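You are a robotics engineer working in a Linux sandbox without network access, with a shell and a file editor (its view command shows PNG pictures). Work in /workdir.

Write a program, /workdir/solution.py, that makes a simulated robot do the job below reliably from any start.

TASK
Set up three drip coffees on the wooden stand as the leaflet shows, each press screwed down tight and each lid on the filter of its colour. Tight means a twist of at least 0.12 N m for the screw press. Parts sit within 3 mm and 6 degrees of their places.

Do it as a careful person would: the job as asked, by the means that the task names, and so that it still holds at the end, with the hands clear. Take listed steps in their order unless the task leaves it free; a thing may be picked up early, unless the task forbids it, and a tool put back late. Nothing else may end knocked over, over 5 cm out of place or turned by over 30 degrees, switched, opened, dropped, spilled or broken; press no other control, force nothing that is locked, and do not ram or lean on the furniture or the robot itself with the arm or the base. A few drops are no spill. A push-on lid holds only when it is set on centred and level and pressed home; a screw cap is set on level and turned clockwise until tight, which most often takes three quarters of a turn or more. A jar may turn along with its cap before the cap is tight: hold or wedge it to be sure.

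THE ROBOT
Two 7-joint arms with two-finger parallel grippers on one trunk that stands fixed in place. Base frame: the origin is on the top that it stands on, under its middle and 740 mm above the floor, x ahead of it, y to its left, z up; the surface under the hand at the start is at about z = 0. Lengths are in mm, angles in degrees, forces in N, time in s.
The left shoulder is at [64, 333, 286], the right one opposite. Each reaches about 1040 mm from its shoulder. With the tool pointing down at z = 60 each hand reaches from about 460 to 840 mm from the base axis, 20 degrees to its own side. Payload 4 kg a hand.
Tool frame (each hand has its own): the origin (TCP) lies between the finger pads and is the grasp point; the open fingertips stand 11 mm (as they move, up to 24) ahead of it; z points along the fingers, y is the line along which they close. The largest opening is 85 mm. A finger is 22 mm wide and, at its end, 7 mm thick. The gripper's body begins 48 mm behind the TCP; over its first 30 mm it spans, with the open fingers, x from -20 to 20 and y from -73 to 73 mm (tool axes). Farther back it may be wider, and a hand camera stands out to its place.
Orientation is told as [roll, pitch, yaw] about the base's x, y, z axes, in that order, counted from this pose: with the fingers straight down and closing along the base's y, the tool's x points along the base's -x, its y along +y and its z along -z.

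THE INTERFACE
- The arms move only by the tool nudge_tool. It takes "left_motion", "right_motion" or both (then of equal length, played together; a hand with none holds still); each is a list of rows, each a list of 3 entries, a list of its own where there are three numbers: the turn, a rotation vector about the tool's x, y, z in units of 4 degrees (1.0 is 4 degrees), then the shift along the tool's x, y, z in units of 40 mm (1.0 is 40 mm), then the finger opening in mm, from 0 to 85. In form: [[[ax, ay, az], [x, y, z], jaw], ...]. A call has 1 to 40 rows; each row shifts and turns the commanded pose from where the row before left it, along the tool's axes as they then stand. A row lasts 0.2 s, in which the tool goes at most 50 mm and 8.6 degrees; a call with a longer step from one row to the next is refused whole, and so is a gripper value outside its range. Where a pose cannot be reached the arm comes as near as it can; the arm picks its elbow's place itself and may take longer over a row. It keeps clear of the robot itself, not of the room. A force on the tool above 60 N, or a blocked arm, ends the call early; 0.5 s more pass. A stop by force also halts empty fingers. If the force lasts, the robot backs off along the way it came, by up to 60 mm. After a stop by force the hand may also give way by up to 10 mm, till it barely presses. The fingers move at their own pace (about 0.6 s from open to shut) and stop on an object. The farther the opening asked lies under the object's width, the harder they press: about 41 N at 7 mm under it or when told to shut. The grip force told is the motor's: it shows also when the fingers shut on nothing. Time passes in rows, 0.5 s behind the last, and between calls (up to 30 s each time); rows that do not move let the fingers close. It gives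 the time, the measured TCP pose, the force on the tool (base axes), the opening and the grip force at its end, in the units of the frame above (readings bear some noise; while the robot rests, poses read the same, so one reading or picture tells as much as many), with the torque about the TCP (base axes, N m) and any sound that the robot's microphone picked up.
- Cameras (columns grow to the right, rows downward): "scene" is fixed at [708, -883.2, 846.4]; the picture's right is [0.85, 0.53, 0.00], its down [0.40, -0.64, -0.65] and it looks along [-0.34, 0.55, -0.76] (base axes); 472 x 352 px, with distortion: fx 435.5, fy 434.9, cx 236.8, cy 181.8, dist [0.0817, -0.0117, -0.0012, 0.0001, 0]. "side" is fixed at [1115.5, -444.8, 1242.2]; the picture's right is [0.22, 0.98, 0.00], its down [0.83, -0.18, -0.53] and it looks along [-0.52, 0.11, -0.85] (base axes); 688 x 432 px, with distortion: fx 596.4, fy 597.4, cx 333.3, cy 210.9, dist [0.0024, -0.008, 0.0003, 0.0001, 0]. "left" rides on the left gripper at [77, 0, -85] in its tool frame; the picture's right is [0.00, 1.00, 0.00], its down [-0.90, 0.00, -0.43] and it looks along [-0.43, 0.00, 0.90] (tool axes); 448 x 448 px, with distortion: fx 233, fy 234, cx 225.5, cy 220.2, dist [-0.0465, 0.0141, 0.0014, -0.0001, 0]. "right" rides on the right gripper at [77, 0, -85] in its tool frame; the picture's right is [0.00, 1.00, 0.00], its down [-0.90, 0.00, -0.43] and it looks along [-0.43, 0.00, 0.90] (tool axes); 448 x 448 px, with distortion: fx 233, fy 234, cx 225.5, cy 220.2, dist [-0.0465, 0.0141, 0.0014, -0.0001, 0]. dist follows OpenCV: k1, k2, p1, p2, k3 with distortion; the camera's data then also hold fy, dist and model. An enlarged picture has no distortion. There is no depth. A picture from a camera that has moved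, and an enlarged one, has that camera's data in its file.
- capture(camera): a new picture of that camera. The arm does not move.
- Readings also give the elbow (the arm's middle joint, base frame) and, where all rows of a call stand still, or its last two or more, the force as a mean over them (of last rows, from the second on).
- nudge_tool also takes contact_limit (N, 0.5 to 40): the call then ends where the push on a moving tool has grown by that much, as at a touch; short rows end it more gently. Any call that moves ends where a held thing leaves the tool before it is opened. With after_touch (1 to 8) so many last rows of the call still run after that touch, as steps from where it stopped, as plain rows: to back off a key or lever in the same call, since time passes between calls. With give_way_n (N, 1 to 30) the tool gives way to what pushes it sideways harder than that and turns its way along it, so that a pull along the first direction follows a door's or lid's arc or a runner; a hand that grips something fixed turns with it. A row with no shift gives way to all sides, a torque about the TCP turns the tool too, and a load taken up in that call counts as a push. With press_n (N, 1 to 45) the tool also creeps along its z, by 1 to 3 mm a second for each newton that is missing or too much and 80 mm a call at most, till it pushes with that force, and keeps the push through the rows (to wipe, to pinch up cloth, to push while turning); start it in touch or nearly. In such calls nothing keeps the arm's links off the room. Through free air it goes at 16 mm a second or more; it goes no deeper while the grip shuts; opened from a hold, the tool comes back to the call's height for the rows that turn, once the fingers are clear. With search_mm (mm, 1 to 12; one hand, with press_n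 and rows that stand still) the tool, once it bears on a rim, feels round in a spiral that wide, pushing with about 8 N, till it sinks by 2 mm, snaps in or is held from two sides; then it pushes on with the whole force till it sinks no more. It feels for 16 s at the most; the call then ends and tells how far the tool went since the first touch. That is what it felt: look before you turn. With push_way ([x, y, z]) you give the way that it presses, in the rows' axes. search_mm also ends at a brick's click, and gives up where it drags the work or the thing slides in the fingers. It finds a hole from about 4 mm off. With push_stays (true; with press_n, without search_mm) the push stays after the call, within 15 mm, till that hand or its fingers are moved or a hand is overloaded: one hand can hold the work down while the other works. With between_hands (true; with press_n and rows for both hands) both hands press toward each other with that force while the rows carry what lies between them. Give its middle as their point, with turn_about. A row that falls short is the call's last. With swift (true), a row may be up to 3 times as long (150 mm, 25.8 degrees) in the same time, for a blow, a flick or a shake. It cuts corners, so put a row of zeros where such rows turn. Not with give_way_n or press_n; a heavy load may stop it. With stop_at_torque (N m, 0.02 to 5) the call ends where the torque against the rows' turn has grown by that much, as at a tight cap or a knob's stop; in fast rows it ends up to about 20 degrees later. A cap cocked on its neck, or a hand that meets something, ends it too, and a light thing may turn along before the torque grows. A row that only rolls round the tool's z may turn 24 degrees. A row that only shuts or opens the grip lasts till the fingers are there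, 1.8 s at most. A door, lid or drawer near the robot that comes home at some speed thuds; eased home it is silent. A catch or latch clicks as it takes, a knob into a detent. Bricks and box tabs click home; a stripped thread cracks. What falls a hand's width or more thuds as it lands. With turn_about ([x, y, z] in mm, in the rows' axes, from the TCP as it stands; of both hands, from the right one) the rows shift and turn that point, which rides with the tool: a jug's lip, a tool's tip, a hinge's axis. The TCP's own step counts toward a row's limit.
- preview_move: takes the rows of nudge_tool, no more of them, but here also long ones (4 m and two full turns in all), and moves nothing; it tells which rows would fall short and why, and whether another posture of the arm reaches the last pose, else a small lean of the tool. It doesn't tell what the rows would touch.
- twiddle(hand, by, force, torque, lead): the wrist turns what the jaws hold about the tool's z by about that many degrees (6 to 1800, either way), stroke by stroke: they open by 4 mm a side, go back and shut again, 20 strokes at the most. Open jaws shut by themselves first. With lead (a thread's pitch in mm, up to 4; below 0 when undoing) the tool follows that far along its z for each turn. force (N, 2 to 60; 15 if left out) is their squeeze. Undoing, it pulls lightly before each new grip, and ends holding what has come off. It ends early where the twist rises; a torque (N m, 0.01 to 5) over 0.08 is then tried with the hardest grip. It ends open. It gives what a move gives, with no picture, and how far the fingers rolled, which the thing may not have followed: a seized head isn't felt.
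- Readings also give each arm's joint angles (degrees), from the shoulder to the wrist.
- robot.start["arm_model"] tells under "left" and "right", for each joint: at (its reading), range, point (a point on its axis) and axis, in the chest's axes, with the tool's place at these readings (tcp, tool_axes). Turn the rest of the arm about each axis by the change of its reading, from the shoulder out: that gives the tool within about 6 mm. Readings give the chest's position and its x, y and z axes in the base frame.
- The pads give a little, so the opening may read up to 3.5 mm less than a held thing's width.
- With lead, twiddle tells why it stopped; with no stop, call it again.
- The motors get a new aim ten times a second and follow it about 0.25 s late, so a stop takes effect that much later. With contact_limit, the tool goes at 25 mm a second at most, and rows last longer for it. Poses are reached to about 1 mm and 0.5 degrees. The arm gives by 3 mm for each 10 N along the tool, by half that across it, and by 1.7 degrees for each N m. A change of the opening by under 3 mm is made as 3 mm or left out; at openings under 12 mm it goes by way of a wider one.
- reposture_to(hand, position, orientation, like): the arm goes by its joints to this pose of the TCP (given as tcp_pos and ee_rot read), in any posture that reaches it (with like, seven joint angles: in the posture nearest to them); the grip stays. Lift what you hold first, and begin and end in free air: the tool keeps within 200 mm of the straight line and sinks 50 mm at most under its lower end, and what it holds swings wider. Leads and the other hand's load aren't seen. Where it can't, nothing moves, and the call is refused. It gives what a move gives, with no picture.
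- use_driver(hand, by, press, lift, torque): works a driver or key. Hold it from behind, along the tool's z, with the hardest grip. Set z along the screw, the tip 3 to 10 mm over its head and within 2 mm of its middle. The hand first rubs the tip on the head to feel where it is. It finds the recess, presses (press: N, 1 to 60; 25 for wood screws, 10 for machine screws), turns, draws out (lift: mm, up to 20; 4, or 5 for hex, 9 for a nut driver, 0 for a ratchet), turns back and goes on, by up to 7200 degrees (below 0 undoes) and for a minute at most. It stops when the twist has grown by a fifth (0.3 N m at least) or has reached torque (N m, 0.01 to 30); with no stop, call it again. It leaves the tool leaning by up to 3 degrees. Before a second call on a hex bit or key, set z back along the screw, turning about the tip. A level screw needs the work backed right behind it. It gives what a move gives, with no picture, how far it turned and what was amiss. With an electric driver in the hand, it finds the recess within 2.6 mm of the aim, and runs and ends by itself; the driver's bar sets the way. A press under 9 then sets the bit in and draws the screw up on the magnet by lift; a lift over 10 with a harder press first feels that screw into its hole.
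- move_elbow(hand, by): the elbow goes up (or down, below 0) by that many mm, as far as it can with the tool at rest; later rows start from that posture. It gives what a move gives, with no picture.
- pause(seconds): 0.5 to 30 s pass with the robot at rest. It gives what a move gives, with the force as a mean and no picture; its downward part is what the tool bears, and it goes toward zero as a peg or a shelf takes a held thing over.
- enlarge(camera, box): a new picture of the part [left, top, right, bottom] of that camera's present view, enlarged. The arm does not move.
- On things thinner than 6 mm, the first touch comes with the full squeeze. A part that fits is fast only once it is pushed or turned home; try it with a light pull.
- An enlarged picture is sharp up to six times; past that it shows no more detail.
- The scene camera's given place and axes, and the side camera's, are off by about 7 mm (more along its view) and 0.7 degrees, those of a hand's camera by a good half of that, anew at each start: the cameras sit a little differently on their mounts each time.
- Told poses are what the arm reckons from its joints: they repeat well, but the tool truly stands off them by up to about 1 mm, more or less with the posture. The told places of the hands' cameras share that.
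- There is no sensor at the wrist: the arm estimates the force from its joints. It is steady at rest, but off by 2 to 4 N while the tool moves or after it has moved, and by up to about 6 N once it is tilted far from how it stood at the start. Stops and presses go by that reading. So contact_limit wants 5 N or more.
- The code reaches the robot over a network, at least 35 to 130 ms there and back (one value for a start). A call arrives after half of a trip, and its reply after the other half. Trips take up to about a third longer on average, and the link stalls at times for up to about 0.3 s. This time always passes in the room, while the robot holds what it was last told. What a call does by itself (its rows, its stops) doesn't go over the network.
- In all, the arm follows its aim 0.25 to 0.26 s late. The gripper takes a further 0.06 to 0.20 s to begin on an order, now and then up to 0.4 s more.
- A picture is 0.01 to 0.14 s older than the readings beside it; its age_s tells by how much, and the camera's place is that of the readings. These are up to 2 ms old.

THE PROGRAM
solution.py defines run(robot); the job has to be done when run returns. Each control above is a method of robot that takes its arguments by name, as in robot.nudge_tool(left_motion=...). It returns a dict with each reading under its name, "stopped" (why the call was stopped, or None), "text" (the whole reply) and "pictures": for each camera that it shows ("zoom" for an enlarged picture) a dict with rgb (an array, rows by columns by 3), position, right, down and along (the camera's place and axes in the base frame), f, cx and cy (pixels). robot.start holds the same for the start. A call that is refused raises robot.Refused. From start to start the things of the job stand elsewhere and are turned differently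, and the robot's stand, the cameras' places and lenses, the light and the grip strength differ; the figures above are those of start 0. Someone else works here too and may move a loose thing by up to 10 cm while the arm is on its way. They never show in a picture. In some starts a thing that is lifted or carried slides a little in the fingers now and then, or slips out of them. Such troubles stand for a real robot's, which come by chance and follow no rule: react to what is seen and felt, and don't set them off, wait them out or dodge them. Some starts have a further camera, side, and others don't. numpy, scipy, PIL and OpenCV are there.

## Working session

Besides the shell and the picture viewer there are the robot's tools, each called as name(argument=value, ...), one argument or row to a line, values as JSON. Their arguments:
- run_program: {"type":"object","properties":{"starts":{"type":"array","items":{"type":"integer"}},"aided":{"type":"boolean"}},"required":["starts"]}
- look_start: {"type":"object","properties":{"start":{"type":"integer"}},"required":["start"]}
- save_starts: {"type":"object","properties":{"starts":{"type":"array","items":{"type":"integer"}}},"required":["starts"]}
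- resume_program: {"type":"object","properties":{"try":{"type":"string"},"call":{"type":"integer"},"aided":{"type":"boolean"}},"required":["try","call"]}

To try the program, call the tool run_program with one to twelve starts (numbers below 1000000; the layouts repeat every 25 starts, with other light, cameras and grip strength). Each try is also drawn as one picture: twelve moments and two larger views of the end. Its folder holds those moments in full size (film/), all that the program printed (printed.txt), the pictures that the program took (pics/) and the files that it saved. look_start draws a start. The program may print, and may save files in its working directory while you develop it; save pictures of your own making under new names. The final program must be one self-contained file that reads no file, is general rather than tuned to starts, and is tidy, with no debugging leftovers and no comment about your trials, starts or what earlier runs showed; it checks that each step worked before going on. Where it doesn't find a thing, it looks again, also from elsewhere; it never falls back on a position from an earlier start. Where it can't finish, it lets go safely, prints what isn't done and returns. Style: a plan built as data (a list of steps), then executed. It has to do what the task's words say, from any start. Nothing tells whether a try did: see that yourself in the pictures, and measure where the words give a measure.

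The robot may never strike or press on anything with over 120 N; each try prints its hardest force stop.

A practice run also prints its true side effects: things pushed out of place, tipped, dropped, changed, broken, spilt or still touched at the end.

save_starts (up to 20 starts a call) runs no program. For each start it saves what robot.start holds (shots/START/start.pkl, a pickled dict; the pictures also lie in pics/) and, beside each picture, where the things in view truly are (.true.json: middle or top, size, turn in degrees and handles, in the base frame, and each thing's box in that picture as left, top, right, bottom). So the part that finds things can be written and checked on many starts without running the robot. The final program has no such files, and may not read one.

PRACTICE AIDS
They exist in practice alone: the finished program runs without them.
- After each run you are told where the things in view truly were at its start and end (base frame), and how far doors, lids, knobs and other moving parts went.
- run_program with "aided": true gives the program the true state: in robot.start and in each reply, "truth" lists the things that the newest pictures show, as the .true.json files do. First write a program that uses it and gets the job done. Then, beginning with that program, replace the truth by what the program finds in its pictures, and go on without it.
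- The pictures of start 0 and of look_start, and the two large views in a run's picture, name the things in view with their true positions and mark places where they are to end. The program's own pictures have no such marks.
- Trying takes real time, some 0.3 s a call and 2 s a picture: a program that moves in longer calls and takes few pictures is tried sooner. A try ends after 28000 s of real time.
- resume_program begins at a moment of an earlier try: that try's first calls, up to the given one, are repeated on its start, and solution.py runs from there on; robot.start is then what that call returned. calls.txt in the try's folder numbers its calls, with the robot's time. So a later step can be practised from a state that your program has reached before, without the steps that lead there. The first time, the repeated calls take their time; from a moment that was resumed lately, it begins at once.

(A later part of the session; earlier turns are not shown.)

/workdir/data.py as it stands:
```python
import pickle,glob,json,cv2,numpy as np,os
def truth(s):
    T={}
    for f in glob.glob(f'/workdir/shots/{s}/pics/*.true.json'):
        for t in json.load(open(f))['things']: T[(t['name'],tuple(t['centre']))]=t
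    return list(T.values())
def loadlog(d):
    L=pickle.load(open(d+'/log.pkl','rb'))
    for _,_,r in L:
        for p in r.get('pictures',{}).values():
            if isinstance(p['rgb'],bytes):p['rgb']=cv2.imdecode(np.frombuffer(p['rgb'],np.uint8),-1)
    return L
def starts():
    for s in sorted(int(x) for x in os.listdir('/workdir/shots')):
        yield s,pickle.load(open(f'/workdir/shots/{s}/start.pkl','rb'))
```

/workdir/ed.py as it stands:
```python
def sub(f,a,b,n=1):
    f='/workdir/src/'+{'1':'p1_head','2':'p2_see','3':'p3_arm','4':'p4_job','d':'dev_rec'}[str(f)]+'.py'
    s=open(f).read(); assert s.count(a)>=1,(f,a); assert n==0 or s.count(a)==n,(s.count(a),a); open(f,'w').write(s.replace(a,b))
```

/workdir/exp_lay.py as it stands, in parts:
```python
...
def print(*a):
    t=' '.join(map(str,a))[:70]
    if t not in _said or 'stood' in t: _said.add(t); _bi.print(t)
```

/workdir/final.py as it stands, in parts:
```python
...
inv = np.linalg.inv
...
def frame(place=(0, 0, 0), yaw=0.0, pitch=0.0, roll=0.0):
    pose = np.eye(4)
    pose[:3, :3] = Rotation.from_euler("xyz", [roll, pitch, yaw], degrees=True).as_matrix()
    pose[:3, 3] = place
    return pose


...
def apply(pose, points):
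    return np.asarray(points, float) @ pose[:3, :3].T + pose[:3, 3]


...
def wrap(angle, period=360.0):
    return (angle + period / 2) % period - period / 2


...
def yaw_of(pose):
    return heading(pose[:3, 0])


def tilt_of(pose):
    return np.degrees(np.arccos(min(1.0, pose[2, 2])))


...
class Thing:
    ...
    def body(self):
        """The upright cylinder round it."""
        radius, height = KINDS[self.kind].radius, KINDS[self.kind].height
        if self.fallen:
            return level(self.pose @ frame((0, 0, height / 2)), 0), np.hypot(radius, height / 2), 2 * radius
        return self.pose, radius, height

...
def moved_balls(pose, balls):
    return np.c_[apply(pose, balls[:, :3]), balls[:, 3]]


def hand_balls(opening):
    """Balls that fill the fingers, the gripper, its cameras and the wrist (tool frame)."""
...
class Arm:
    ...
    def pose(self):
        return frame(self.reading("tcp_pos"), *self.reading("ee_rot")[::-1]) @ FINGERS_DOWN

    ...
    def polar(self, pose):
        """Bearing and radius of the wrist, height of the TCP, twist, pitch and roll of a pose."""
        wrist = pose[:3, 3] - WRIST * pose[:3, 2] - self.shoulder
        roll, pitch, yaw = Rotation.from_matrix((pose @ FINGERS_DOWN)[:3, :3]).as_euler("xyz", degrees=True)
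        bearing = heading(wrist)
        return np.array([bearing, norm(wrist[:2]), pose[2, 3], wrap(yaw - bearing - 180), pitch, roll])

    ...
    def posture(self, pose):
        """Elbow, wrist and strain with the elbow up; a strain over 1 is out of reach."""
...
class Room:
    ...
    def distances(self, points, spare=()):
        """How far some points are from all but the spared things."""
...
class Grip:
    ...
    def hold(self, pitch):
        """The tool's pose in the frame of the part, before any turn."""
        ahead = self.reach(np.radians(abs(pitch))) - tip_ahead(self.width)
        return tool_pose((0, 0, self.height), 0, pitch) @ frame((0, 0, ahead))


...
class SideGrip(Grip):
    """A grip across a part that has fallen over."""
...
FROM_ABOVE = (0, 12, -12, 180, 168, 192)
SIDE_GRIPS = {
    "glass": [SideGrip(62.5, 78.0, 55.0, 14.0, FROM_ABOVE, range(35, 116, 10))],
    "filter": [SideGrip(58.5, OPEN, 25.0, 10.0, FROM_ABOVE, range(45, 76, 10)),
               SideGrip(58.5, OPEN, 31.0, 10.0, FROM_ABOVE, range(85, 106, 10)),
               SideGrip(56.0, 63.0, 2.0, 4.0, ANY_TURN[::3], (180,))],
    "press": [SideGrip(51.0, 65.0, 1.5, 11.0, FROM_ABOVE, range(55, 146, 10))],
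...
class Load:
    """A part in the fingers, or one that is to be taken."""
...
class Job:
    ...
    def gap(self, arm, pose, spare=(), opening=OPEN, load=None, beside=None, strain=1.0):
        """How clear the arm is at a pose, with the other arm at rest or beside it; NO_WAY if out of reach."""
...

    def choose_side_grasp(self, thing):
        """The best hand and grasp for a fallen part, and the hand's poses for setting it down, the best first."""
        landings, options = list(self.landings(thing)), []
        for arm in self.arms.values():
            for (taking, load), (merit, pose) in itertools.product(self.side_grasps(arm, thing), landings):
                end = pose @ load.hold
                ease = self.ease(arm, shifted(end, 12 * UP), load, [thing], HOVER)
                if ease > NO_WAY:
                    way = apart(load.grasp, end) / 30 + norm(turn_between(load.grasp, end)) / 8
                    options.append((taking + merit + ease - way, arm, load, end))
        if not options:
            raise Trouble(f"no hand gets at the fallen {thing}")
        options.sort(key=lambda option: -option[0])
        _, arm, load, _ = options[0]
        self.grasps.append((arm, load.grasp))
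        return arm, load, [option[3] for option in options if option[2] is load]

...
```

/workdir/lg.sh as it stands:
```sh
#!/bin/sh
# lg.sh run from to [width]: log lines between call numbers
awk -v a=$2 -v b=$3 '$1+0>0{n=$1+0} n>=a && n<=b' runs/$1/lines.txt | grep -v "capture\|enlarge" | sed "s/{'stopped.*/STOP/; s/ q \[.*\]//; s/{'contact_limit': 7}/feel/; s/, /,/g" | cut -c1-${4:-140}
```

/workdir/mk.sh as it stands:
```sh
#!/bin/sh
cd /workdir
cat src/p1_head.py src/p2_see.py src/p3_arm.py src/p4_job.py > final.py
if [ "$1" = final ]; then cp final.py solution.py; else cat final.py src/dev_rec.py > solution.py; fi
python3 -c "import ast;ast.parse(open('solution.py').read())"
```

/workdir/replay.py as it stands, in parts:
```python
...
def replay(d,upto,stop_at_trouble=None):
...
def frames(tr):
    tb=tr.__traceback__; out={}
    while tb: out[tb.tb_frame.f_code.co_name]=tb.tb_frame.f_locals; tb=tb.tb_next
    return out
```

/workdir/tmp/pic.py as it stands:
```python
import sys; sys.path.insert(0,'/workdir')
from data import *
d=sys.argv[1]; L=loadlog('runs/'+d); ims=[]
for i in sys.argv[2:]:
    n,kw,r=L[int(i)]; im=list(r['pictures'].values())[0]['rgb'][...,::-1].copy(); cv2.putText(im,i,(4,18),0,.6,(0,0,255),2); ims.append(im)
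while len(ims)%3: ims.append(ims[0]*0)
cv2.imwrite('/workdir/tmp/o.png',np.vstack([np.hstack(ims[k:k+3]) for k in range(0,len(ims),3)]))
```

View /workdir/runs/033_start151/film.png

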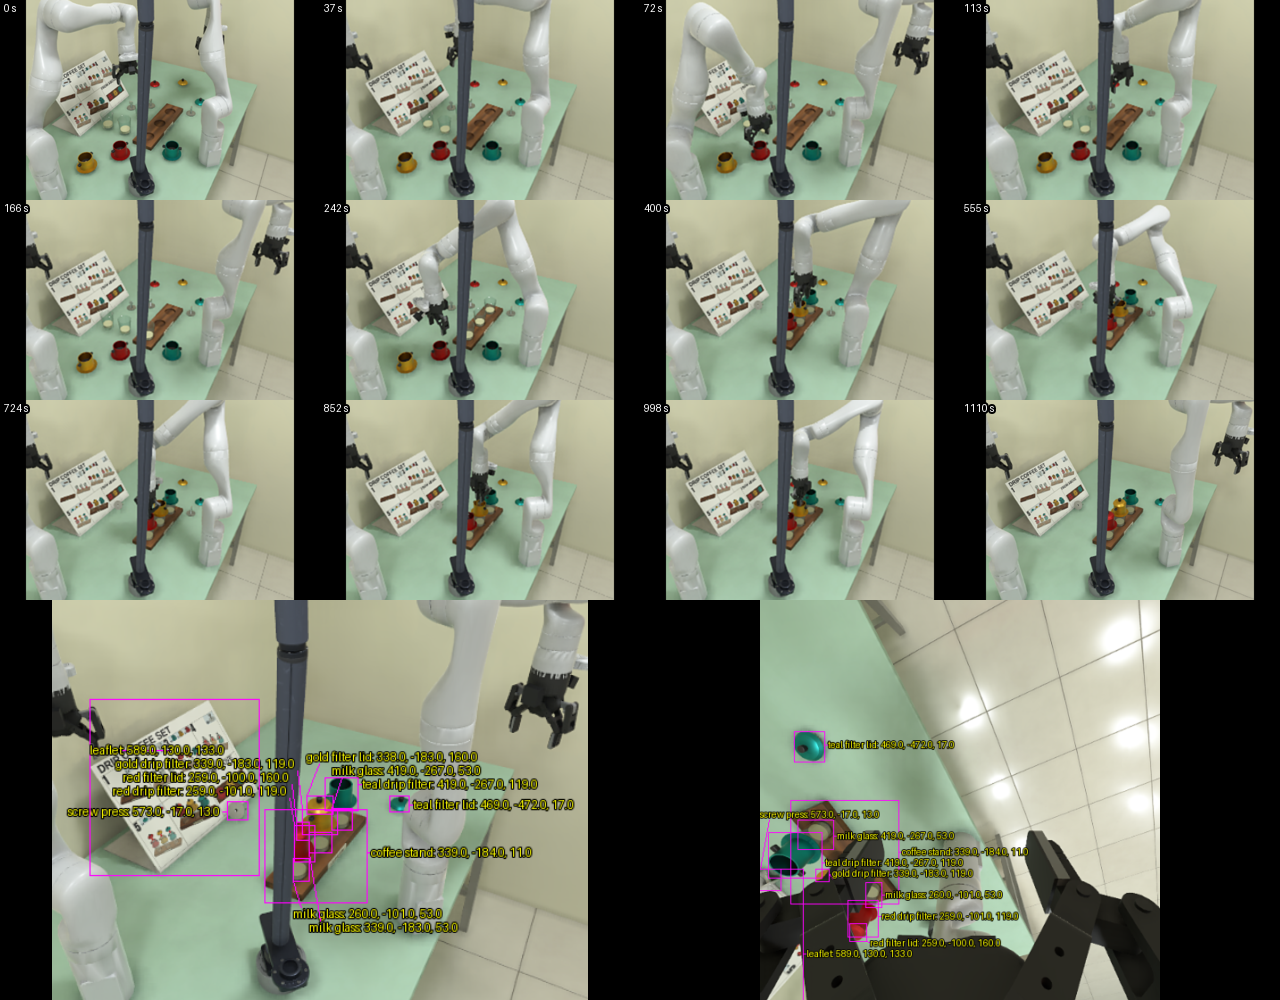

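```bash
cd /workdir && ./lg.sh 033_start151 255 275 170 | head -40; sed -n 430,434p runs/033_start151/lines.txt | cut -c1-150; cat > tmp/f151.py <<'E'
import sys; sys.path.insert(0,'/workdir')
import final as F, numpy as np, pickle
from final import *
from replay import *
job,tr=replay('033_start151',2000,'no hand gets at the fallen')
th=frames(tr)['choose_side_grasp']['thing']; room=job.room
print('leaflet',room.leaflet[:2,3],yaw_of(room.leaflet),'thing in leaflet',apply(inv(room.leaflet),th.body[0][:3,3]).round(), 'foot',apply(inv(room.leaflet),th.pose[:3,3]).round())
for arm in job.arms.values():
    out=[]
    for grip in SIDE_GRIPS[th.kind]:
        for turn,pitch in itertools.product(grip.turns,grip.pitches):
            half=frame(yaw=180*round(turn/180)); load=Load(th,grip,half@grip.hold(-pitch*half[0,0]),wrap(turn,180))
            g=load.grasp; out.append((round(job.gap(arm,g,[th],grip.opening,strain=9),1),turn,pitch,round(arm.posture(g)[2],2)))
    print(arm.name,sorted(out,reverse=True)[:8])
for a in job.arms.values(): a.robot=None
pickle.dump((job,th),open('tmp/j151.pkl','wb'))
E
python3 tmp/f151.py 2>&1 | tail -5
```

```text
256 nudge r 7  t 377.8 [493.3,-149.7,280.2] [0.1,0.0,-78.6] F [1.4,1.0,-1.0] Tz 0.0 w 85.3 0.0 
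  # locate lid [373.7,-316.8,0.6] yaw 0 tilt 0.9 agree 0.19
  # identify spot teal lid [ 374. -316.] -> None
260 nudge r 13  t 383.0 [679.3,-65.0,170.2] [0.0,-0.1,-156.9] F [1.6,1.2,0.6] Tz -0.04 w 85.3 0.1 
  # find_fallen press at [750. -34.] None
264 nudge r 13  t 388.7 [417.1,-25.9,280.2] [-0.1,-0.1,141.4] F [2.7,0.2,-0.1] Tz -0.25 w 85.3 0.1 
  # locate lid [96.0,-114.6,-8.2] yaw -0 tilt 2.8 agree 0.17
  # identify spot red lid [ 106. -110.] -> None
268 nudge r 13  t 393.7 [363.1,132.7,168.9] [0.2,0.2,-122.9] F [2.3,-1.2,0.5] Tz -0.09 w 85.3 0.1 
  # find_fallen press at [406. 198.] None
  # locate press [528.0,-185.2,-0.0] yaw -0 tilt 0.1 agree 0.97 TRUE [527.0,-187.0] z0.0 yaw -49.0 tilt 0
  # locate_holes [527.0,-184.2,-0.0] yaw 60 tilt 0.1 n 0 TRUE [527.0,-187.0] z0.0 yaw -49.0 tilt 0
  # locate glass [521.8,-165.7,-7.7] yaw -0 tilt 0.2 agree 0.91
  # identify spot glass [ 518. -150.] -> glass
  # locate press [565.8,-12.8,-1.9] yaw -0 tilt 0.5 agree 0.40 TRUE [573.0,-17.0] z-19.0 yaw -127.0 tilt 116
  # locate glass [554.0,2.0,0.0] yaw 0 tilt 0.0 agree 0.00
  # identify spot glass [554.   2.] -> None
274 nudge r 14  t 400.1 [209.1,-158.6,262.2] [0.3,-0.1,-131.0] F [2.6,0.3,0.2] Tz -0.21 w 85.3 0.0 
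  # locate_holes [259.5,-98.9,124.0] yaw 179 tilt 0.0 n 0
315 capture {'camera': 'right'} 
317 nudge r 4  t 475.8 [505.2, -36.6, 170.6] [-0.1, 0.2, -146.7] F [1.8, 1.0, -0.2] Tz -0.01 w 85.3 0.0 q [8, -6, 5] 
318 enlarge {'camera': 'right', 'box': [110, 0, 328, 218]} 
  # find_fallen press at [570.   8.] [573.6,-17.0,13.6] yaw 143 tilt 113.9 TRUE [573.0, -17.0] z-19.0 yaw -127.0 tilt 116
### set_in_place ('press', 0) cpu 79
set press 1 in place: the right arm was stopped: stopped in row 15 (right hand): the held thing left the tool; the commanded pose is now the measured one
stopped at 632 trouble
leaflet [524.  72.] -48.000000000000036 thing in leaflet [ 99. -23.   0.] foot [ 79. -27.  23.]
right [(np.float64(-10.3), 192, 125, np.float64(0.67)), (np.float64(-10.3), 12, 125, np.float64(0.67)), (np.float64(-10.7), 192, 115, np.float64(0.61)), (np.float64(-10.7), 12, 115, np.float64(0.72)), (np.float64(-11.1), 192, 135, np.float64(0.78)), (np.float64(-11.1), 12, 135, np.float64(0.62)), (np.float64(-11.4), 192, 105, np.float64(0.45)), (np.float64(-11.4), 12, 105, np.float64(0.83))]
left [(np.float64(-10.3), 192, 125, np.float64(0.6)), (np.float64(-10.3), 12, 125, np.float64(1.11)), (np.float64(-10.7), 192, 115, np.float64(0.45)), (np.float64(-10.7), 12, 115, np.float64(1.14)), (np.float64(-11.1), 192, 135, np.float64(0.97)), (np.float64(-11.1), 12, 135, np.float64(1.0)), (np.float64(-11.4), 192, 105, np.float64(0.69)), (np.float64(-11.4), 12, 105, np.float64(1.16))]
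```

```bash
cd /workdir && for d in runs/02[4-9]_* runs/03[1-3]_*; do a=$(grep -c "held thing left the tool" $d/printed.txt 2>/dev/null); b=$(grep "# find_fallen" $d/lines.txt | grep -v None | sed 's/.*find_fallen //; s/ at \[[^]]*\]//; s/TRUE.*tilt/T/' | cut -c1-60 | tr '\n' ';'); [ "$a" != 0 -o -n "$b" ] && echo "${d#runs/} slips $a $b"; done; ls -d runs/02[4-9]_* runs/03[1-3]_* | wc -l; cat tmp/mc.py
```

```text
024_start11 slips 1 
024_start12 slips 2 
024_start28 slips 1 
024_start4 slips 2 
024_start5 slips 2 
024_start7 slips 1 
024_start9 slips 2 
026_start2 slips 0 glass [482.9,-24.4,27.8] yaw 151 tilt 85.3 T 86;press [704.8,-438.8,13.9] yaw 83 tilt 116.0 T 116;filter [135.0,38.3,38.5] yaw 173 tilt 104.4 T 105;
026_start26 slips 1 glass [417.2,81.2,27.2] yaw -31 tilt 85.3 T 86;press [526.0,-193.4,19.5] yaw 90 tilt 111.3 T 109;press [416.5,204.2,41.2] yaw 127 tilt 106.4;glass [426.0,-95.6,27.7] yaw 60 tilt 85.2 T 86;press [575.1,-89.0,13.3] yaw 69 tilt 116.3 T 116;press [525.7,-193.6,19.8] yaw 90 tilt 111.2 T 109;press [575.1,-88.8,13.6] yaw 69 tilt 116.2 T 116;press [525.8,-193.3,20.9] yaw 90 tilt 112.2 T 109;press [575.0,-89.5,12.6] yaw 69 tilt 114.9 T 116;press [525.9,-193.3,21.3] yaw 90 tilt 112.1 T 109;press [295.0,-699.7,49.8] yaw 135 tilt 103.1;
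026_start6 slips 0 glass [488.7,-11.1,27.8] yaw -150 tilt 85.5 T 86;filter [354.3,-318.1,38.5] yaw -105 tilt 103.8 T 105;press [384.8,-423.4,20.0] yaw 120 tilt 111.4 T 109;glass [219.2,-223.2,28.0] yaw 28 tilt 85.2 T 86;filter [238.6,43.9,38.3] yaw -156 tilt 104.1 T 105;press [422.0,-92.0,20.8] yaw 29 tilt 111.6 T 109;filter [236.1,55.2,38.6] yaw -162 tilt 104.2 T 105;
026_start8 slips 1 glass [135.6,-168.5,27.7] yaw 2 tilt 85.3 T 86;glass [156.2,-179.1,27.3] yaw -1 tilt 85.7 T 87;filter [444.0,65.0,38.7] yaw 78 tilt 104.3 T 105;glass [282.8,67.7,28.1] yaw 178 tilt 85.4 T 86;filter [181.3,135.1,39.3] yaw -159 tilt 105.0 T 105;
027_start50 slips 2 
027_start51 slips 1 filter [160.6,212.7,37.7] yaw -84 tilt 104.9 T 105;
027_start54 slips 1 
027_start55 slips 1 
027_start56 slips 1 
027_start62 slips 1 press [788.4,-405.6,12.8] yaw 78 tilt 114.1 T 116;press [788.6,-405.7,13.9] yaw 78 tilt 114.1 T 116;
028_start75 slips 0 filter [150.6,-95.5,37.5] yaw 122 tilt 105.1 T 105;press [538.7,-451.2,20.3] yaw 88 tilt 111.7 T 109;glass [458.7,-116.7,29.4] yaw -35 tilt 85.7 T 86;filter [201.3,-262.5,37.1] yaw -158 tilt 105.0 T 105;filter [222.5,-272.0,30.8] yaw -139 tilt 179.0 T 180;press [665.2,-266.9,20.3] yaw 95 tilt 110.1 T 107;
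028_start76 slips 4 filter [188.2,260.7,37.8] yaw 159 tilt 105.2 T 105;press [541.4,-95.3,18.1] yaw 123 tilt 109.6 T 107;press [663.1,-221.4,11.6] yaw 88 tilt 113.9 T 116;press [574.0,-217.5,13.4] yaw 109 tilt 116.2 T 116;lid [601.1,-456.1,16.4] yaw 25 tilt 137.2 T 136;glass [429.2,99.0,29.8] yaw -26 tilt 85.4 T 86;filter [185.5,225.1,38.0] yaw 148 tilt 105.2 T 105;filter [216.9,218.3,30.7] yaw 80 tilt 179.7;press [506.0,-167.1,13.1] yaw -130 tilt 116.1;press [578.1,-218.7,10.9] yaw 110 tilt 114.0;filter [217.2,221.6,30.7] yaw -68 tilt 179.8 T 180;press [506.2,-166.8,13.5] yaw -130 tilt 116.1 T 116;
028_start78 slips 1 filter [372.7,-82.5,37.2] yaw -1 tilt 105.0 T 105;press [559.9,-89.9,18.0] yaw 120 tilt 110.8 T 109;glass [511.2,-10.6,30.3] yaw -151 tilt 85.7 T 86;press [441.5,-469.4,18.9] yaw 65 tilt 110.3 T 107;
028_start80 slips 0 filter [201.1,-210.7,36.9] yaw -138 tilt 105.0 T 105;press [493.1,61.7,19.9] yaw 125 tilt 109.1 T 107;lid [583.7,4.9,17.0] yaw 149 tilt 137.0 T 136;glass [260.8,21.8,31.9] yaw 150 tilt 85.8 T 86;lid [659.8,-254.8,16.9] yaw -124 tilt 137.8 T 137;press [497.6,119.6,21.0] yaw -25 tilt 110.9 T 107;
028_start83 slips 0 filter [449.7,61.3,37.3] yaw 113 tilt 105.2 T 105;lid [618.5,-250.1,16.3] yaw 87 tilt 137.2 T 136;glass [291.4,65.2,30.4] yaw -31 tilt 85.7 T 86;filter [177.5,131.9,36.6] yaw -159 tilt 105.2 T 105;lid [644.3,-299.4,16.3] yaw -134 tilt 136.7 T 136;
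029_start75 slips 0 filter [123.2,-80.4,36.9] yaw -176 tilt 105.0 T 105;press [664.3,-269.1,19.9] yaw 91 tilt 109.6 T 107;lid [545.6,-505.1,16.1] yaw -18 tilt 136.9 T 136;press [546.7,-428.8,19.0] yaw -114 tilt 109.3 T 107;glass [412.3,36.1,29.8] yaw -132 tilt 85.7 T 86;press [664.5,-269.1,20.3] yaw 91 tilt 110.4 T 107;
029_start77 slips 0 filter [111.9,95.8,37.1] yaw 143 tilt 105.0 T 105;filter [145.6,91.3,30.7] yaw -116 tilt 179.9 T 180;filter [145.4,91.6,31.0] yaw 86 tilt 179.8;filter [146.4,92.0,30.8] yaw -56 tilt 179.7;filter [85.6,108.0,31.1] yaw -26 tilt 179.8 T 180;filter [86.2,109.7,31.3] yaw -42 tilt 179.9 T 180;press [732.8,-441.9,21.8] yaw 59 tilt 111.7 T 109;filter [86.7,110.9,31.1] yaw -86 tilt 179.7 T 180;filter [91.4,113.0,31.2] yaw -36 tilt 179.8 T 180;filter [91.4,113.6,31.1] yaw -18 tilt 179.8;filter [90.9,114.4,31.4] yaw -98 tilt 179.8 T 180;lid [571.8,-490.4,16.1] yaw 57 tilt 137.1 T 136;filter [90.8,115.2,31.2] yaw 100 tilt 179.9 T 180;filter [91.1,115.6,31.1] yaw -18 tilt 179.9 T 180;filter [90.6,116.2,31.3] yaw -134 tilt 179.8 T 180;filter [90.9,116.8,31.1] yaw -132 tilt 179.8;filter [406.4,104.5,38.0] yaw -21 tilt 105.0;filter [368.1,142.0,31.1] yaw -26 tilt 179.8;filter [90.4,124.5,31.0] yaw -106 tilt 179.8 T 180;filter [369.9,145.4,31.2] yaw -102 tilt 179.9 T 180;filter [90.1,125.8,31.3] yaw -8 tilt 179.8 T 180;filter [370.4,146.0,31.4] yaw -172 tilt 179.8 T 180;press [722.0,-448.4,18.5] yaw 65 tilt 109.3 T 107;filter [90.4,127.4,31.0] yaw -90 tilt 179.8 T 180;filter [370.4,146.7,31.2] yaw -164 tilt 179.7 T 180;filter [88.0,131.1,31.2] yaw -168 tilt 179.8 T 180;filter [370.9,147.3,31.3] yaw -146 tilt 179.9 T 180;glass [470.8,-45.1,30.5] yaw 151 tilt 85.6 T 86;filter [88.1,132.7,31.0] yaw -48 tilt 179.5 T 180;filter [374.3,142.2,31.5] yaw -162 tilt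 179.7 T 180;filter [87.5,133.0,30.8] yaw -62 tilt 179.7 T 180;filter [374.3,142.4,31.3] yaw -46 tilt 179.7 T 180;
029_start81 slips 0 filter [319.0,-319.7,36.2] yaw -148 tilt 104.9 T 105;filter [309.7,-320.6,36.7] yaw 104 tilt 105.0 T 105;press [417.6,-119.1,19.8] yaw -3 tilt 114.1 T 116;lid [633.9,-516.7,15.8] yaw 92 tilt 138.1 T 137;filter [237.2,68.7,37.1] yaw -170 tilt 105.2 T 105;filter [191.3,80.6,30.8] yaw -126 tilt 179.6;filter [193.4,78.8,30.5] yaw 178 tilt 179.6 T 180;filter [193.9,79.1,30.5] yaw -176 tilt 179.9 T 180;filter [194.3,78.2,30.9] yaw 176 tilt 179.7 T 180;filter [192.9,78.2,30.7] yaw -156 tilt 179.8;press [574.3,-390.9,20.9] yaw 91 tilt 112.5;filter [193.1,80.3,30.7] yaw 142 tilt 179.8 T 180;filter [193.0,80.3,30.7] yaw -12 tilt 179.8 T 180;filter [192.0,75.7,30.6] yaw -120 tilt 179.5;filter [194.2,75.5,30.8] yaw -120 tilt 179.7;glass [193.2,-191.0,30.6] yaw 32 tilt 85.7;filter [195.8,74.1,30.6] yaw 68 tilt 179.7 T 180;filter [193.9,76.9,30.9] yaw 44 tilt 179.6 T 180;filter [194.3,76.0,30.7] yaw 26 tilt 179.7;filter [194.3,77.4,30.8] yaw 34 tilt 179.7;
029_start85 slips 0 filter [362.0,232.0,37.8] yaw 125 tilt 104.9 T 105;filter [364.1,201.4,30.8] yaw -78 tilt 179.8;filter [367.5,201.3,30.8] yaw -68 tilt 179.8 T 180;filter [371.6,206.1,30.9] yaw 108 tilt 179.8 T 180;filter [374.9,206.8,30.9] yaw -62 tilt 179.8 T 180;filter [375.3,206.4,30.8] yaw 8 tilt 179.8;press [646.2,-286.1,17.7] yaw -90 tilt 109.1;filter [375.5,206.0,30.7] yaw -80 tilt 179.7 T 180;filter [375.7,206.4,30.8] yaw -76 tilt 179.8 T 180;filter [378.1,205.2,30.7] yaw 82 tilt 179.7 T 180;filter [382.7,201.9,30.7] yaw -150 tilt 179.9 T 180;lid [687.8,-450.2,17.1] yaw -180 tilt 137.8 T 137;filter [384.4,199.9,30.7] yaw -72 tilt 179.9;lid [601.9,-425.1,16.7] yaw -111 tilt 136.8;filter [392.1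,203.2,30.9] yaw -64 tilt 179.8;filter [392.6,203.8,30.9] yaw 180 tilt 179.8;filter [136.9,-66.9,38.1] yaw 127 tilt 104.8;filter [394.0,202.0,30.6] yaw 128 tilt 179.8;filter [394.2,202.8,30.7] yaw 160 tilt 179.8;filter [394.6,204.0,30.6] yaw 120 tilt 179.9 T 180;filter [397.5,204.5,30.9] yaw -154 tilt 179.8 T 180;press [648.1,-290.8,21.3] yaw 84 tilt 109.6 T 107;filter [398.7,204.8,30.6] yaw -156 tilt 179.8 T 180;filter [402.8,196.9,30.6] yaw -178 tilt 179.7 T 180;filter [403.3,197.5,30.6] yaw 110 tilt 179.6 T 180;filter [404.3,197.7,30.6] yaw -70 tilt 179.8 T 180;glass [399.0,-27.0,30.6] yaw -152 tilt 85.7 T 86;filter [405.3,197.5,31.0] yaw -152 tilt 179.9;filter [405.0,198.1,30.8] yaw -156 tilt 179.9;filter [405.1,199.2,30.9] yaw -164 tilt 179.8;filter [405.4,202.9,30.9] yaw -158 tilt 179.8;
031_start104 slips 1 glass [536.0,-332.5,29.6] yaw -19 tilt 85.5 T 86;
031_start105 slips 1 
031_start109 slips 3 press [270.1,-72.9,16.5] yaw -3 tilt 111.2 T 111;press [554.7,-242.9,18.2] yaw -87 tilt 112.6 T 110;
032_start102 slips 2 lid [737.6,-186.4,15.9] yaw -159 tilt 136.7 T 136;lid [704.1,-160.4,15.7] yaw 77 tilt 137.3 T 136;
032_start109 slips 2 
032_start125 slips 2 filter [479.5,48.4,37.5] yaw -158 tilt 104.9 T 105;
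032_start130 slips 1 
032_start132 slips 2 
032_start137 slips 3 press [339.2,-298.4,20.3] yaw 153 tilt 110.1 T 107;press [582.3,-206.1,21.0] yaw 90 tilt 111.5 T 109;
033_start128 slips 1 
033_start130 slips 2 
033_start151 slips 1 press [573.6,-17.0,13.6] yaw 143 tilt 113.9 T 116;
76
import sys,time,pickle,os,copy,random,itertools; sys.path.insert(0,'/workdir'); sys.path.insert(0,'/workdir/tmp')
from why import *
from final import *
def base(run):
    f=f'/workdir/tmp/st_{run}.pkl'
    if not os.path.exists(f):
        old=F.PLAN
        def stop(job): raise F.Trouble('stop here')
        F.PLAN=old[:4]+[('x',None,stop,())]
        job,_=replay(run,9999,'stop here'); F.PLAN=old
        for a in job.arms.values(): a.robot=None
        job.first_views=[]
        pickle.dump(job,open(f,'wb'))
    return pickle.load(open(f,'rb'))
def staged(job,kind,slot):
    job=copy.deepcopy(job)
    for k in KINDS:
        for s in range(3):
            L=job.room.loose(k,'' if k in PALE_KINDS else job.colours[s]); t=random.choice(L)
            if (k,s)==(kind,slot): return job,t
            t.pose=job.seat_of(k,s); t.placed=True; job.stacks[s][k]=t
def can_stand(job,thing):
    L=list(job.landings(thing)); res='none' if L else 'noplace'
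    for arm in job.arms.values():
        for m,load in job.side_grasps(arm,thing):
            if res=='none': res='noland'
            for mm,p in L:
                if job.ease(arm,shifted(p@load.hold,12*UP),load,[thing],HOVER)>NO_WAY:
                    if tilt_of(p)<60: return 'ok'
                    res='relay'
    return res
if __name__=='__main__':
  random.seed(int(sys.argv[2])); np.random.seed(int(sys.argv[2]))
  B=[base(f'027_start{n}') for n in (50,51,52,53,54,55,56,57,58,59,60,62)]
  for kind in KINDS:
    out=[]
    while len(out)<int(sys.argv[3]):
        k=random.randrange(12); slot=random.randrange(3); job,t=staged(B[k],kind,slot)
        p=t.pose[:3,3]+(job.seat_of(kind,slot)[:3,3]-t.pose[:3,3])*random.uniform(0,.6); p=(p+np.random.normal(0,40,3))*[1,1,0]
        fallen=sys.argv[1]=='fallen'; lie=LIES[kind][0]
        t.pose=frame(p,random.uniform(0,360))@(lying(kind,lie.tilt,lie.middle) if fallen else np.eye(4))
        need={'glass':40,'filter':42,'press':26,'lid':30}[kind] if fallen else KINDS[kind].radius
        room=min(job.room.distances(p[None],[t])[0]+0,norm(p)-60,norm(p-job.arms['left'].shoulder*[1,1,0])-60,norm(p-job.arms['right'].shoulder*[1,1,0])-60)
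        if room<need: continue
        if fallen: r=can_stand(job,t)
        else:
            try: job.choose([t],slot); r='ok'
            except Trouble: r='none'
        out.append(r)
        if r not in('ok','relay'):
            n=min((x for x in job.room.things if x is not t),key=lambda x:apart(x.pose,frame(p)))
            print('  ',kind,r,'lay',k,p[:2],'room %.0f'%room,'near',n,n.placed,round(apart(n.pose,frame(p))),'stand',(inv(job.room.stand)@frame(p))[:2,3],'leaf',(inv(job.room.leaflet)@frame(p))[:2,3],flush=True)
    print(kind,{r:out.count(r) for r in set(out)},flush=True)
```

```bash
cd /workdir && python3 tmp/pic.py 033_start151 318 315; grep -n "held thing left" -B6 runs/033_start151/lines.txt | cut -c1-200 | head -12
```

```text
338-  # locate press [540.6,-76.2,0.8] yaw 63 tilt 0.1 agree 1.00 TRUE [541.0, -77.0] z0.0 yaw 62.0 tilt 0
339-  # locate_holes [540.5,-76.3,0.3] yaw 63 tilt 0.1 n 38 TRUE [541.0, -77.0] z0.0 yaw 62.0 tilt 0
340-246 nudge r 2  t 363.8 [540.5, -76.2, 101.9] [-0.1, -0.1, -117.2] F [2.7, -1.2, -1.2] Tz -0.19 w 20.2 0.2 q [17, -14, 46] 
341-247 nudge r 10 {'contact_limit': 7} t 366.3 [540.6, -76.9, 56.4] [-0.1, -0.1, -117.2] F [2.2, 0.3, 1.7] Tz 0.11 w 20.2 0.1 q [16, -15, 47] 
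342-248 nudge r 1  t 367.6 [540.7, -76.9, 56.6] [-0.1, -0.1, -117.2] F [2.3, 0.3, 2.0] Tz 0.1 w 6.8 36.8 q [16, -15, 47] 
343-249 nudge r 4  t 368.9 [540.8, -76.9, 101.8] [-0.1, -0.1, -117.1] F [1.9, 0.6, -1.5] Tz -0.34 w 6.8 36.8 q [16, -14, 46] 
344:251 nudge r 40  t 372.9 [478.2, -73.7, 240.9] [0.1, 0.2, -120.3] F [2.2, 0.1, -1.0] Tz -0.1 w 0.0 28.1 q [21, -10, 37] {'stopped': 'stopped in row 15 (right hand): the held thing left the tool; th
345:### TROUBLE the right arm was stopped: stopped in row 15 (right hand): the held thing left the tool; the commanded pose is now the measured one
```

View /workdir/tmp/o.png

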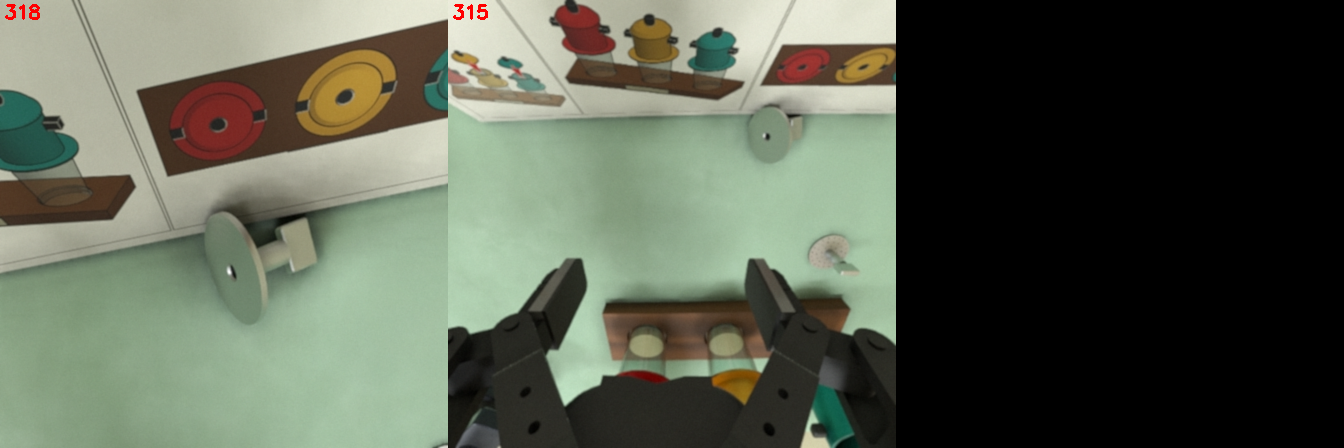

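```bash
cd /workdir && ls -d runs/030* runs/029* | head; d=$(ls -d runs/030* | head -1); sed -n '/dev recorder/,$p' $d/solution.py | sed -n '58,140p' | cut -c1-220; ls src src_0* tmp/*.py | tr '\n' ' '
```

```text
runs/029_start75
runs/029_start77
runs/029_start81
runs/029_start85
runs/030_start77
runs/030_start85
        if r: rec.note('### TROUBLE',r.args[0])
        return r
    G['attempt']=attempt
def run(robot):
    rec=_Rec(robot);_instrument(rec)
    try: _run(rec)
    finally: rec.save()
tmp/a.py tmp/ba.py tmp/bias.py tmp/dimfit.py tmp/e1.py tmp/e2.py tmp/earhist.py tmp/ears.py tmp/ears2.py tmp/ears3.py tmp/ears4.py tmp/ears5.py tmp/elb.py tmp/f151.py tmp/fallen.py tmp/fallen3.py tmp/fallen_list.py tmp/held.py tmp/held2.py tmp/lidfp.py tmp/mc.py tmp/mock.py tmp/offs.py tmp/offs2.py tmp/offs3.py tmp/ov.py tmp/patches.py tmp/pic.py tmp/plan.py tmp/rests.py tmp/slips.py tmp/st128.py tmp/stand.py tmp/su.py tmp/t1.py tmp/t2.py tmp/t3.py tmp/t4.py tmp/tw.py tmp/wall.py tmp/wall2.py tmp/why.py  src: dev_rec.py p1_head.py p2_see.py p3_arm.py p4_job.py  src_024: dev_rec.py p1_head.py p2_see.py p3_arm.py p4_job.py  src_027: dev_rec.py p1_head.py p2_see.py p3_arm.py p4_job.py  src_031: dev_rec.py p1_head.py p2_see.py p3_arm.py p4_job.py  src_032: dev_rec.py p1_head.py p2_see.py p3_arm.py p4_job.py  src_033: dev_rec.py p1_head.py p2_see.py p3_arm.py p4_job.py 
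```

```bash
cd /workdir && python3 - <<'E'
from ed import sub
sub(4,'''    "press": [SideGrip(51.0, 65.0, 1.5, 11.0, FROM_ABOVE, range(55, 146, 10))],''','''    "press": [SideGrip(51.0, 65.0, 1.5, 11.0, FROM_ABOVE, range(55, 146, 10)),
              SideGrip(11.6, 26.0, 17.5, 4.0, FROM_ABOVE, (80, 90))],''')
E
./mk.sh; cat > tmp/g151.py <<'E'
import sys,pickle; sys.path.insert(0,'/workdir')
from final import *
job,th=pickle.load(open('tmp/j151.pkl','rb'))
for arm in job.arms.values():
    out=[]
    grip=SIDE_GRIPS['press'][1]
    for turn,pitch in itertools.product((0,12,-12,24,-24,180,168,192,156,204),grip.pitches):
        half=frame(yaw=180*round(turn/180)); load=Load(th,grip,half@grip.hold(-pitch*half[0,0]),wrap(turn,180))
        g=load.grasp; b=moved_balls(g,hand_balls(grip.opening)); D=job.room.distances(b[:,:3],[th])-b[:,3]
        out.append((float(round(job.gap(arm,g,[th],grip.opening,strain=9),1)),turn,pitch,float(round(arm.posture(g)[2],2)),'room %.0f ball %d table %.0f'%(D.min(),D.argmin(),(b[:,2]-b[:,3]).min())))
    print(arm.name,*sorted(out,reverse=True)[:8],sep='\n  ')
try:
    arm,load,ends=job.choose_side_grasp(th); print(arm.name,load.grip.width,load.turn,arm.polar(load.grasp).round(),arm.polar(ends[0]).round(),tilt_of(ends[0]@inv(load.hold)))
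except Trouble as e: print(e)
E
python3 tmp/g151.py
```

```text
right
  (1.9, 204, 90, 0.49, 'room 2 ball 10 table 3')
  (1.9, 24, 90, 1.06, 'room 2 ball 0 table 3')
  (1.0, 204, 80, 0.5, 'room 1 ball 10 table 2')
  (1.0, 24, 80, 1.07, 'room 1 ball 0 table 2')
  (-0.5, 192, 90, 0.49, 'room -0 ball 10 table 6')
  (-0.5, 12, 90, 0.93, 'room -0 ball 0 table 6')
  (-1.1, 192, 80, 0.62, 'room -1 ball 10 table 5')
  (-1.1, 12, 80, 0.95, 'room -1 ball 0 table 5')
left
  (1.9, 204, 90, 1.11, 'room 2 ball 10 table 3')
  (1.9, 24, 90, 1.17, 'room 2 ball 0 table 3')
  (1.0, 204, 80, 1.33, 'room 1 ball 10 table 2')
  (1.0, 24, 80, 1.33, 'room 1 ball 0 table 2')
  (-0.5, 192, 90, 1.12, 'room -0 ball 10 table 6')
  (-0.5, 12, 90, 1.17, 'room -0 ball 0 table 6')
  (-1.1, 192, 80, 1.34, 'room -1 ball 10 table 5')
  (-1.1, 12, 80, 1.34, 'room -1 ball 0 table 5')
no hand gets at the fallen press
```

```bash
cd /workdir && head -c 1500 runs/033_start151/calls.txt; echo; sed -n 628,636p runs/033_start151/calls.txt | cut -c1-200; ls runs/033_start151/pics | head -5; ls runs/033_start151/pics | wc -l; du -sh runs; df -h . | tail -1; diff <(sed '/dev recorder/,$d' runs/030_start77/solution.py) <(cat src_031/p[1-4]*.py) | head -60
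```

```text
1 0.2 s preview_move
2 6.0 s nudge_tool
3 6.1 s preview_move
4 11.4 s nudge_tool
5 11.5 s capture
6 17.6 s enlarge
7 17.8 s enlarge
8 18.1 s enlarge
9 18.4 s enlarge
10 18.6 s enlarge
11 18.8 s enlarge
12 19.1 s enlarge
13 19.3 s enlarge
14 19.5 s enlarge
15 19.8 s preview_move
16 21.8 s nudge_tool
17 21.9 s preview_move
18 24.0 s nudge_tool
19 24.1 s capture
20 27.1 s enlarge
21 27.4 s preview_move
22 31.7 s nudge_tool
23 31.9 s preview_move
24 37.0 s nudge_tool
25 37.1 s capture
26 38.5 s enlarge
27 38.6 s enlarge
28 38.9 s preview_move
29 42.2 s nudge_tool
30 42.3 s capture
31 43.5 s enlarge
32 43.8 s preview_move
33 47.8 s nudge_tool
34 48.0 s preview_move
35 56.1 s nudge_tool
36 56.2 s enlarge
37 57.1 s preview_move
38 61.2 s nudge_tool
39 61.3 s enlarge
40 62.2 s preview_move
41 63.8 s nudge_tool
42 63.8 s enlarge
43 64.7 s preview_move
44 66.2 s nudge_tool
45 66.3 s enlarge
46 67.3 s preview_move
47 71.7 s nudge_tool
48 71.7 s enlarge
49 72.6 s preview_move
50 77.2 s nudge_tool
51 77.3 s preview_move
52 85.9 s nudge_tool
53 88.0 s nudge_tool
54 88.2 s enlarge
55 89.0 s preview_move
56 93.2 s nudge_tool
57 93.2 s enlarge
58 94.0 s preview_move
59 95.5 s nudge_tool
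60 95.6 s enlarge
61 96.5 s preview_move
62 98.1 s nudge_tool
63 98.1 s enlarge
64 98.9 s preview_move
65 103.3 s nudge_tool
66 103.3 s enlarge
67 104.4 s preview_move
68 112.5 s nudge_tool
69 112.6 s capture
70 115.0 s preview_move
71 120.2 s nudge_tool
72 120.2 s enlarge
73 121.2 s preview_move
74 126.3 s nu
628 1018.5 s enlarge
629 1020.1 s nudge_tool
630 1020.2 s preview_move
631 1023.4 s nudge_tool
632 1023.4 s enlarge
633 1031.2 s move_elbow
634 1031.3 s preview_move
635 1035.3 s nudge_tool
636 1035.3 s capture
000_left.json
000_left.png
000_right.json
000_right.png
000_scene.json
300
7.3G	runs
/dev/vda        252G  9.1G   73G  12% /
1023c1023
<                SideGrip(54.5, 63.0, 2.0, 4.0, ANY_TURN[::3], (180,))],
---
>                SideGrip(56.0, 63.0, 2.0, 4.0, ANY_TURN[::3], (180,))],
1797,1862d1796
< 
< # ---- experiment: lay parts down, forget them, find them, stand them up
< import random
< def lay(job, kind, tilt):
<     if any(a.load for a in job.arms.values()): job.put_back()
<     things=[t for t in job.room.things if t.kind==kind and not t.fallen]
<     side=kind in('glass','filter'); grip=SIDE_GRIPS[kind][0] if side else GRIPS[kind][0]
<     best=[]; random.shuffle(things)
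<     for thing in things:
<       for arm in job.arms.values():
<         for p in ((-45,45,-55,55) if side else (-29,29)):
<             hold=grip.hold(p)
<             turns=[(job.ease(arm,Load(thing,grip,hold,turn).grasp,Load(thing,grip,hold,turn),[thing],45),turn) for turn in GRIPS[kind][0].turns]
<             turns=[t for t in turns if t[0]>NO_WAY]
<             if not turns: continue
<             e,turn=max(turns); load=Load(thing,grip,hold,turn)
<             for yaw in range(0,360,30):
<                 z=LIES[kind][0].middle+(3 if side else 35)
<                 goal=frame((*thing.pose[:2,3],z),yaw,-np.sign(p)*tilt)@frame((0,0,-KINDS[kind].height/2))@hold
<                 g=job.ease(arm,goal,load,[thing],45)
<                 if g>NO_WAY: best.append((e+g+random.uniform(0,25),arm,load,goal))
<       if best: break
<     if not best: return
<     _,arm,load,goal=max(best,key=lambda b:b[0]); thing=load.thing
<     arm.jaw=OPEN
<     job.visit(arm,[arm.over(thing.pose[:3,3]+170*UP,t) for t in (0,45,-45)])
<     thing.pose=level(same_way(job.measure(arm,thing,12)[1],thing.pose),0)
<     arm.jaw=grip.opening
<     job.visit(arm,[shifted(load.grasp,r*UP) for r in(65,95,125)]); job.lift(arm,load)
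<     job.travel(arm,*[shifted(b[3],40*UP) for b in sorted(best,key=lambda b:-b[0]) if b[2] is load]); arm.feel(shifted(arm.aim,-40*UP),5)
<     arm.set_jaw(OPEN); arm.load=None
<     arm.move(shifted(arm.aim,100*UP))
<     job.search(arm.pose[:3,3])
< def invert(job):
<     for thing in [t for t in job.room.things if t.fallen and t.kind=='filter' and tilt_of(t.pose)<120]:
<         best=[]
<         for arm in job.arms.values():
<             for e,load in job.side_grasps(arm,thing):
<                 if load.grip.height!=31 or abs(tilt_of(load.hold@FINGERS_DOWN)-105)>1: continue
<                 for yaw in range(0,360,30):
<                     goal=frame(thing.body[0][:3,3],yaw)@lying('filter',158,48)@load.hold
<                     g=job.ease(arm,goal,load,[thing],45)
<                     if g>NO_WAY: best.append((e+g,arm,load,goal))
<         if not best: return
<         _,arm,load,goal=max(best,key=lambda b:b[0]); arm.jaw=OPEN
<         job.visit(arm,[shifted(load.grasp,r*UP) for r in(65,95,125)]); job.lift(arm,load)
<         job.travel(arm,*[shifted(b[3],40*UP) for b in sorted(best,key=lambda b:-b[0]) if b[2] is load]); arm.feel(shifted(arm.aim,-40*UP),5)
<         arm.set_jaw(OPEN); arm.load=None
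<         arm.move(arm.aim@frame((0,0,-70))); arm.move(shifted(arm.aim,60*UP))
<         job.search(goal[:3,3])
< def again(job):
<     for t in [t for t in job.room.things if t.fallen]:
<         was=round(tilt_of(t.pose)); job.stand_up(t)
<         arm=job.camera_over(t.pose[:3,3]+170*UP); t.pose=level(job.measure(arm,t,12)[1],0)
<         print('  stood up',t,was)
```

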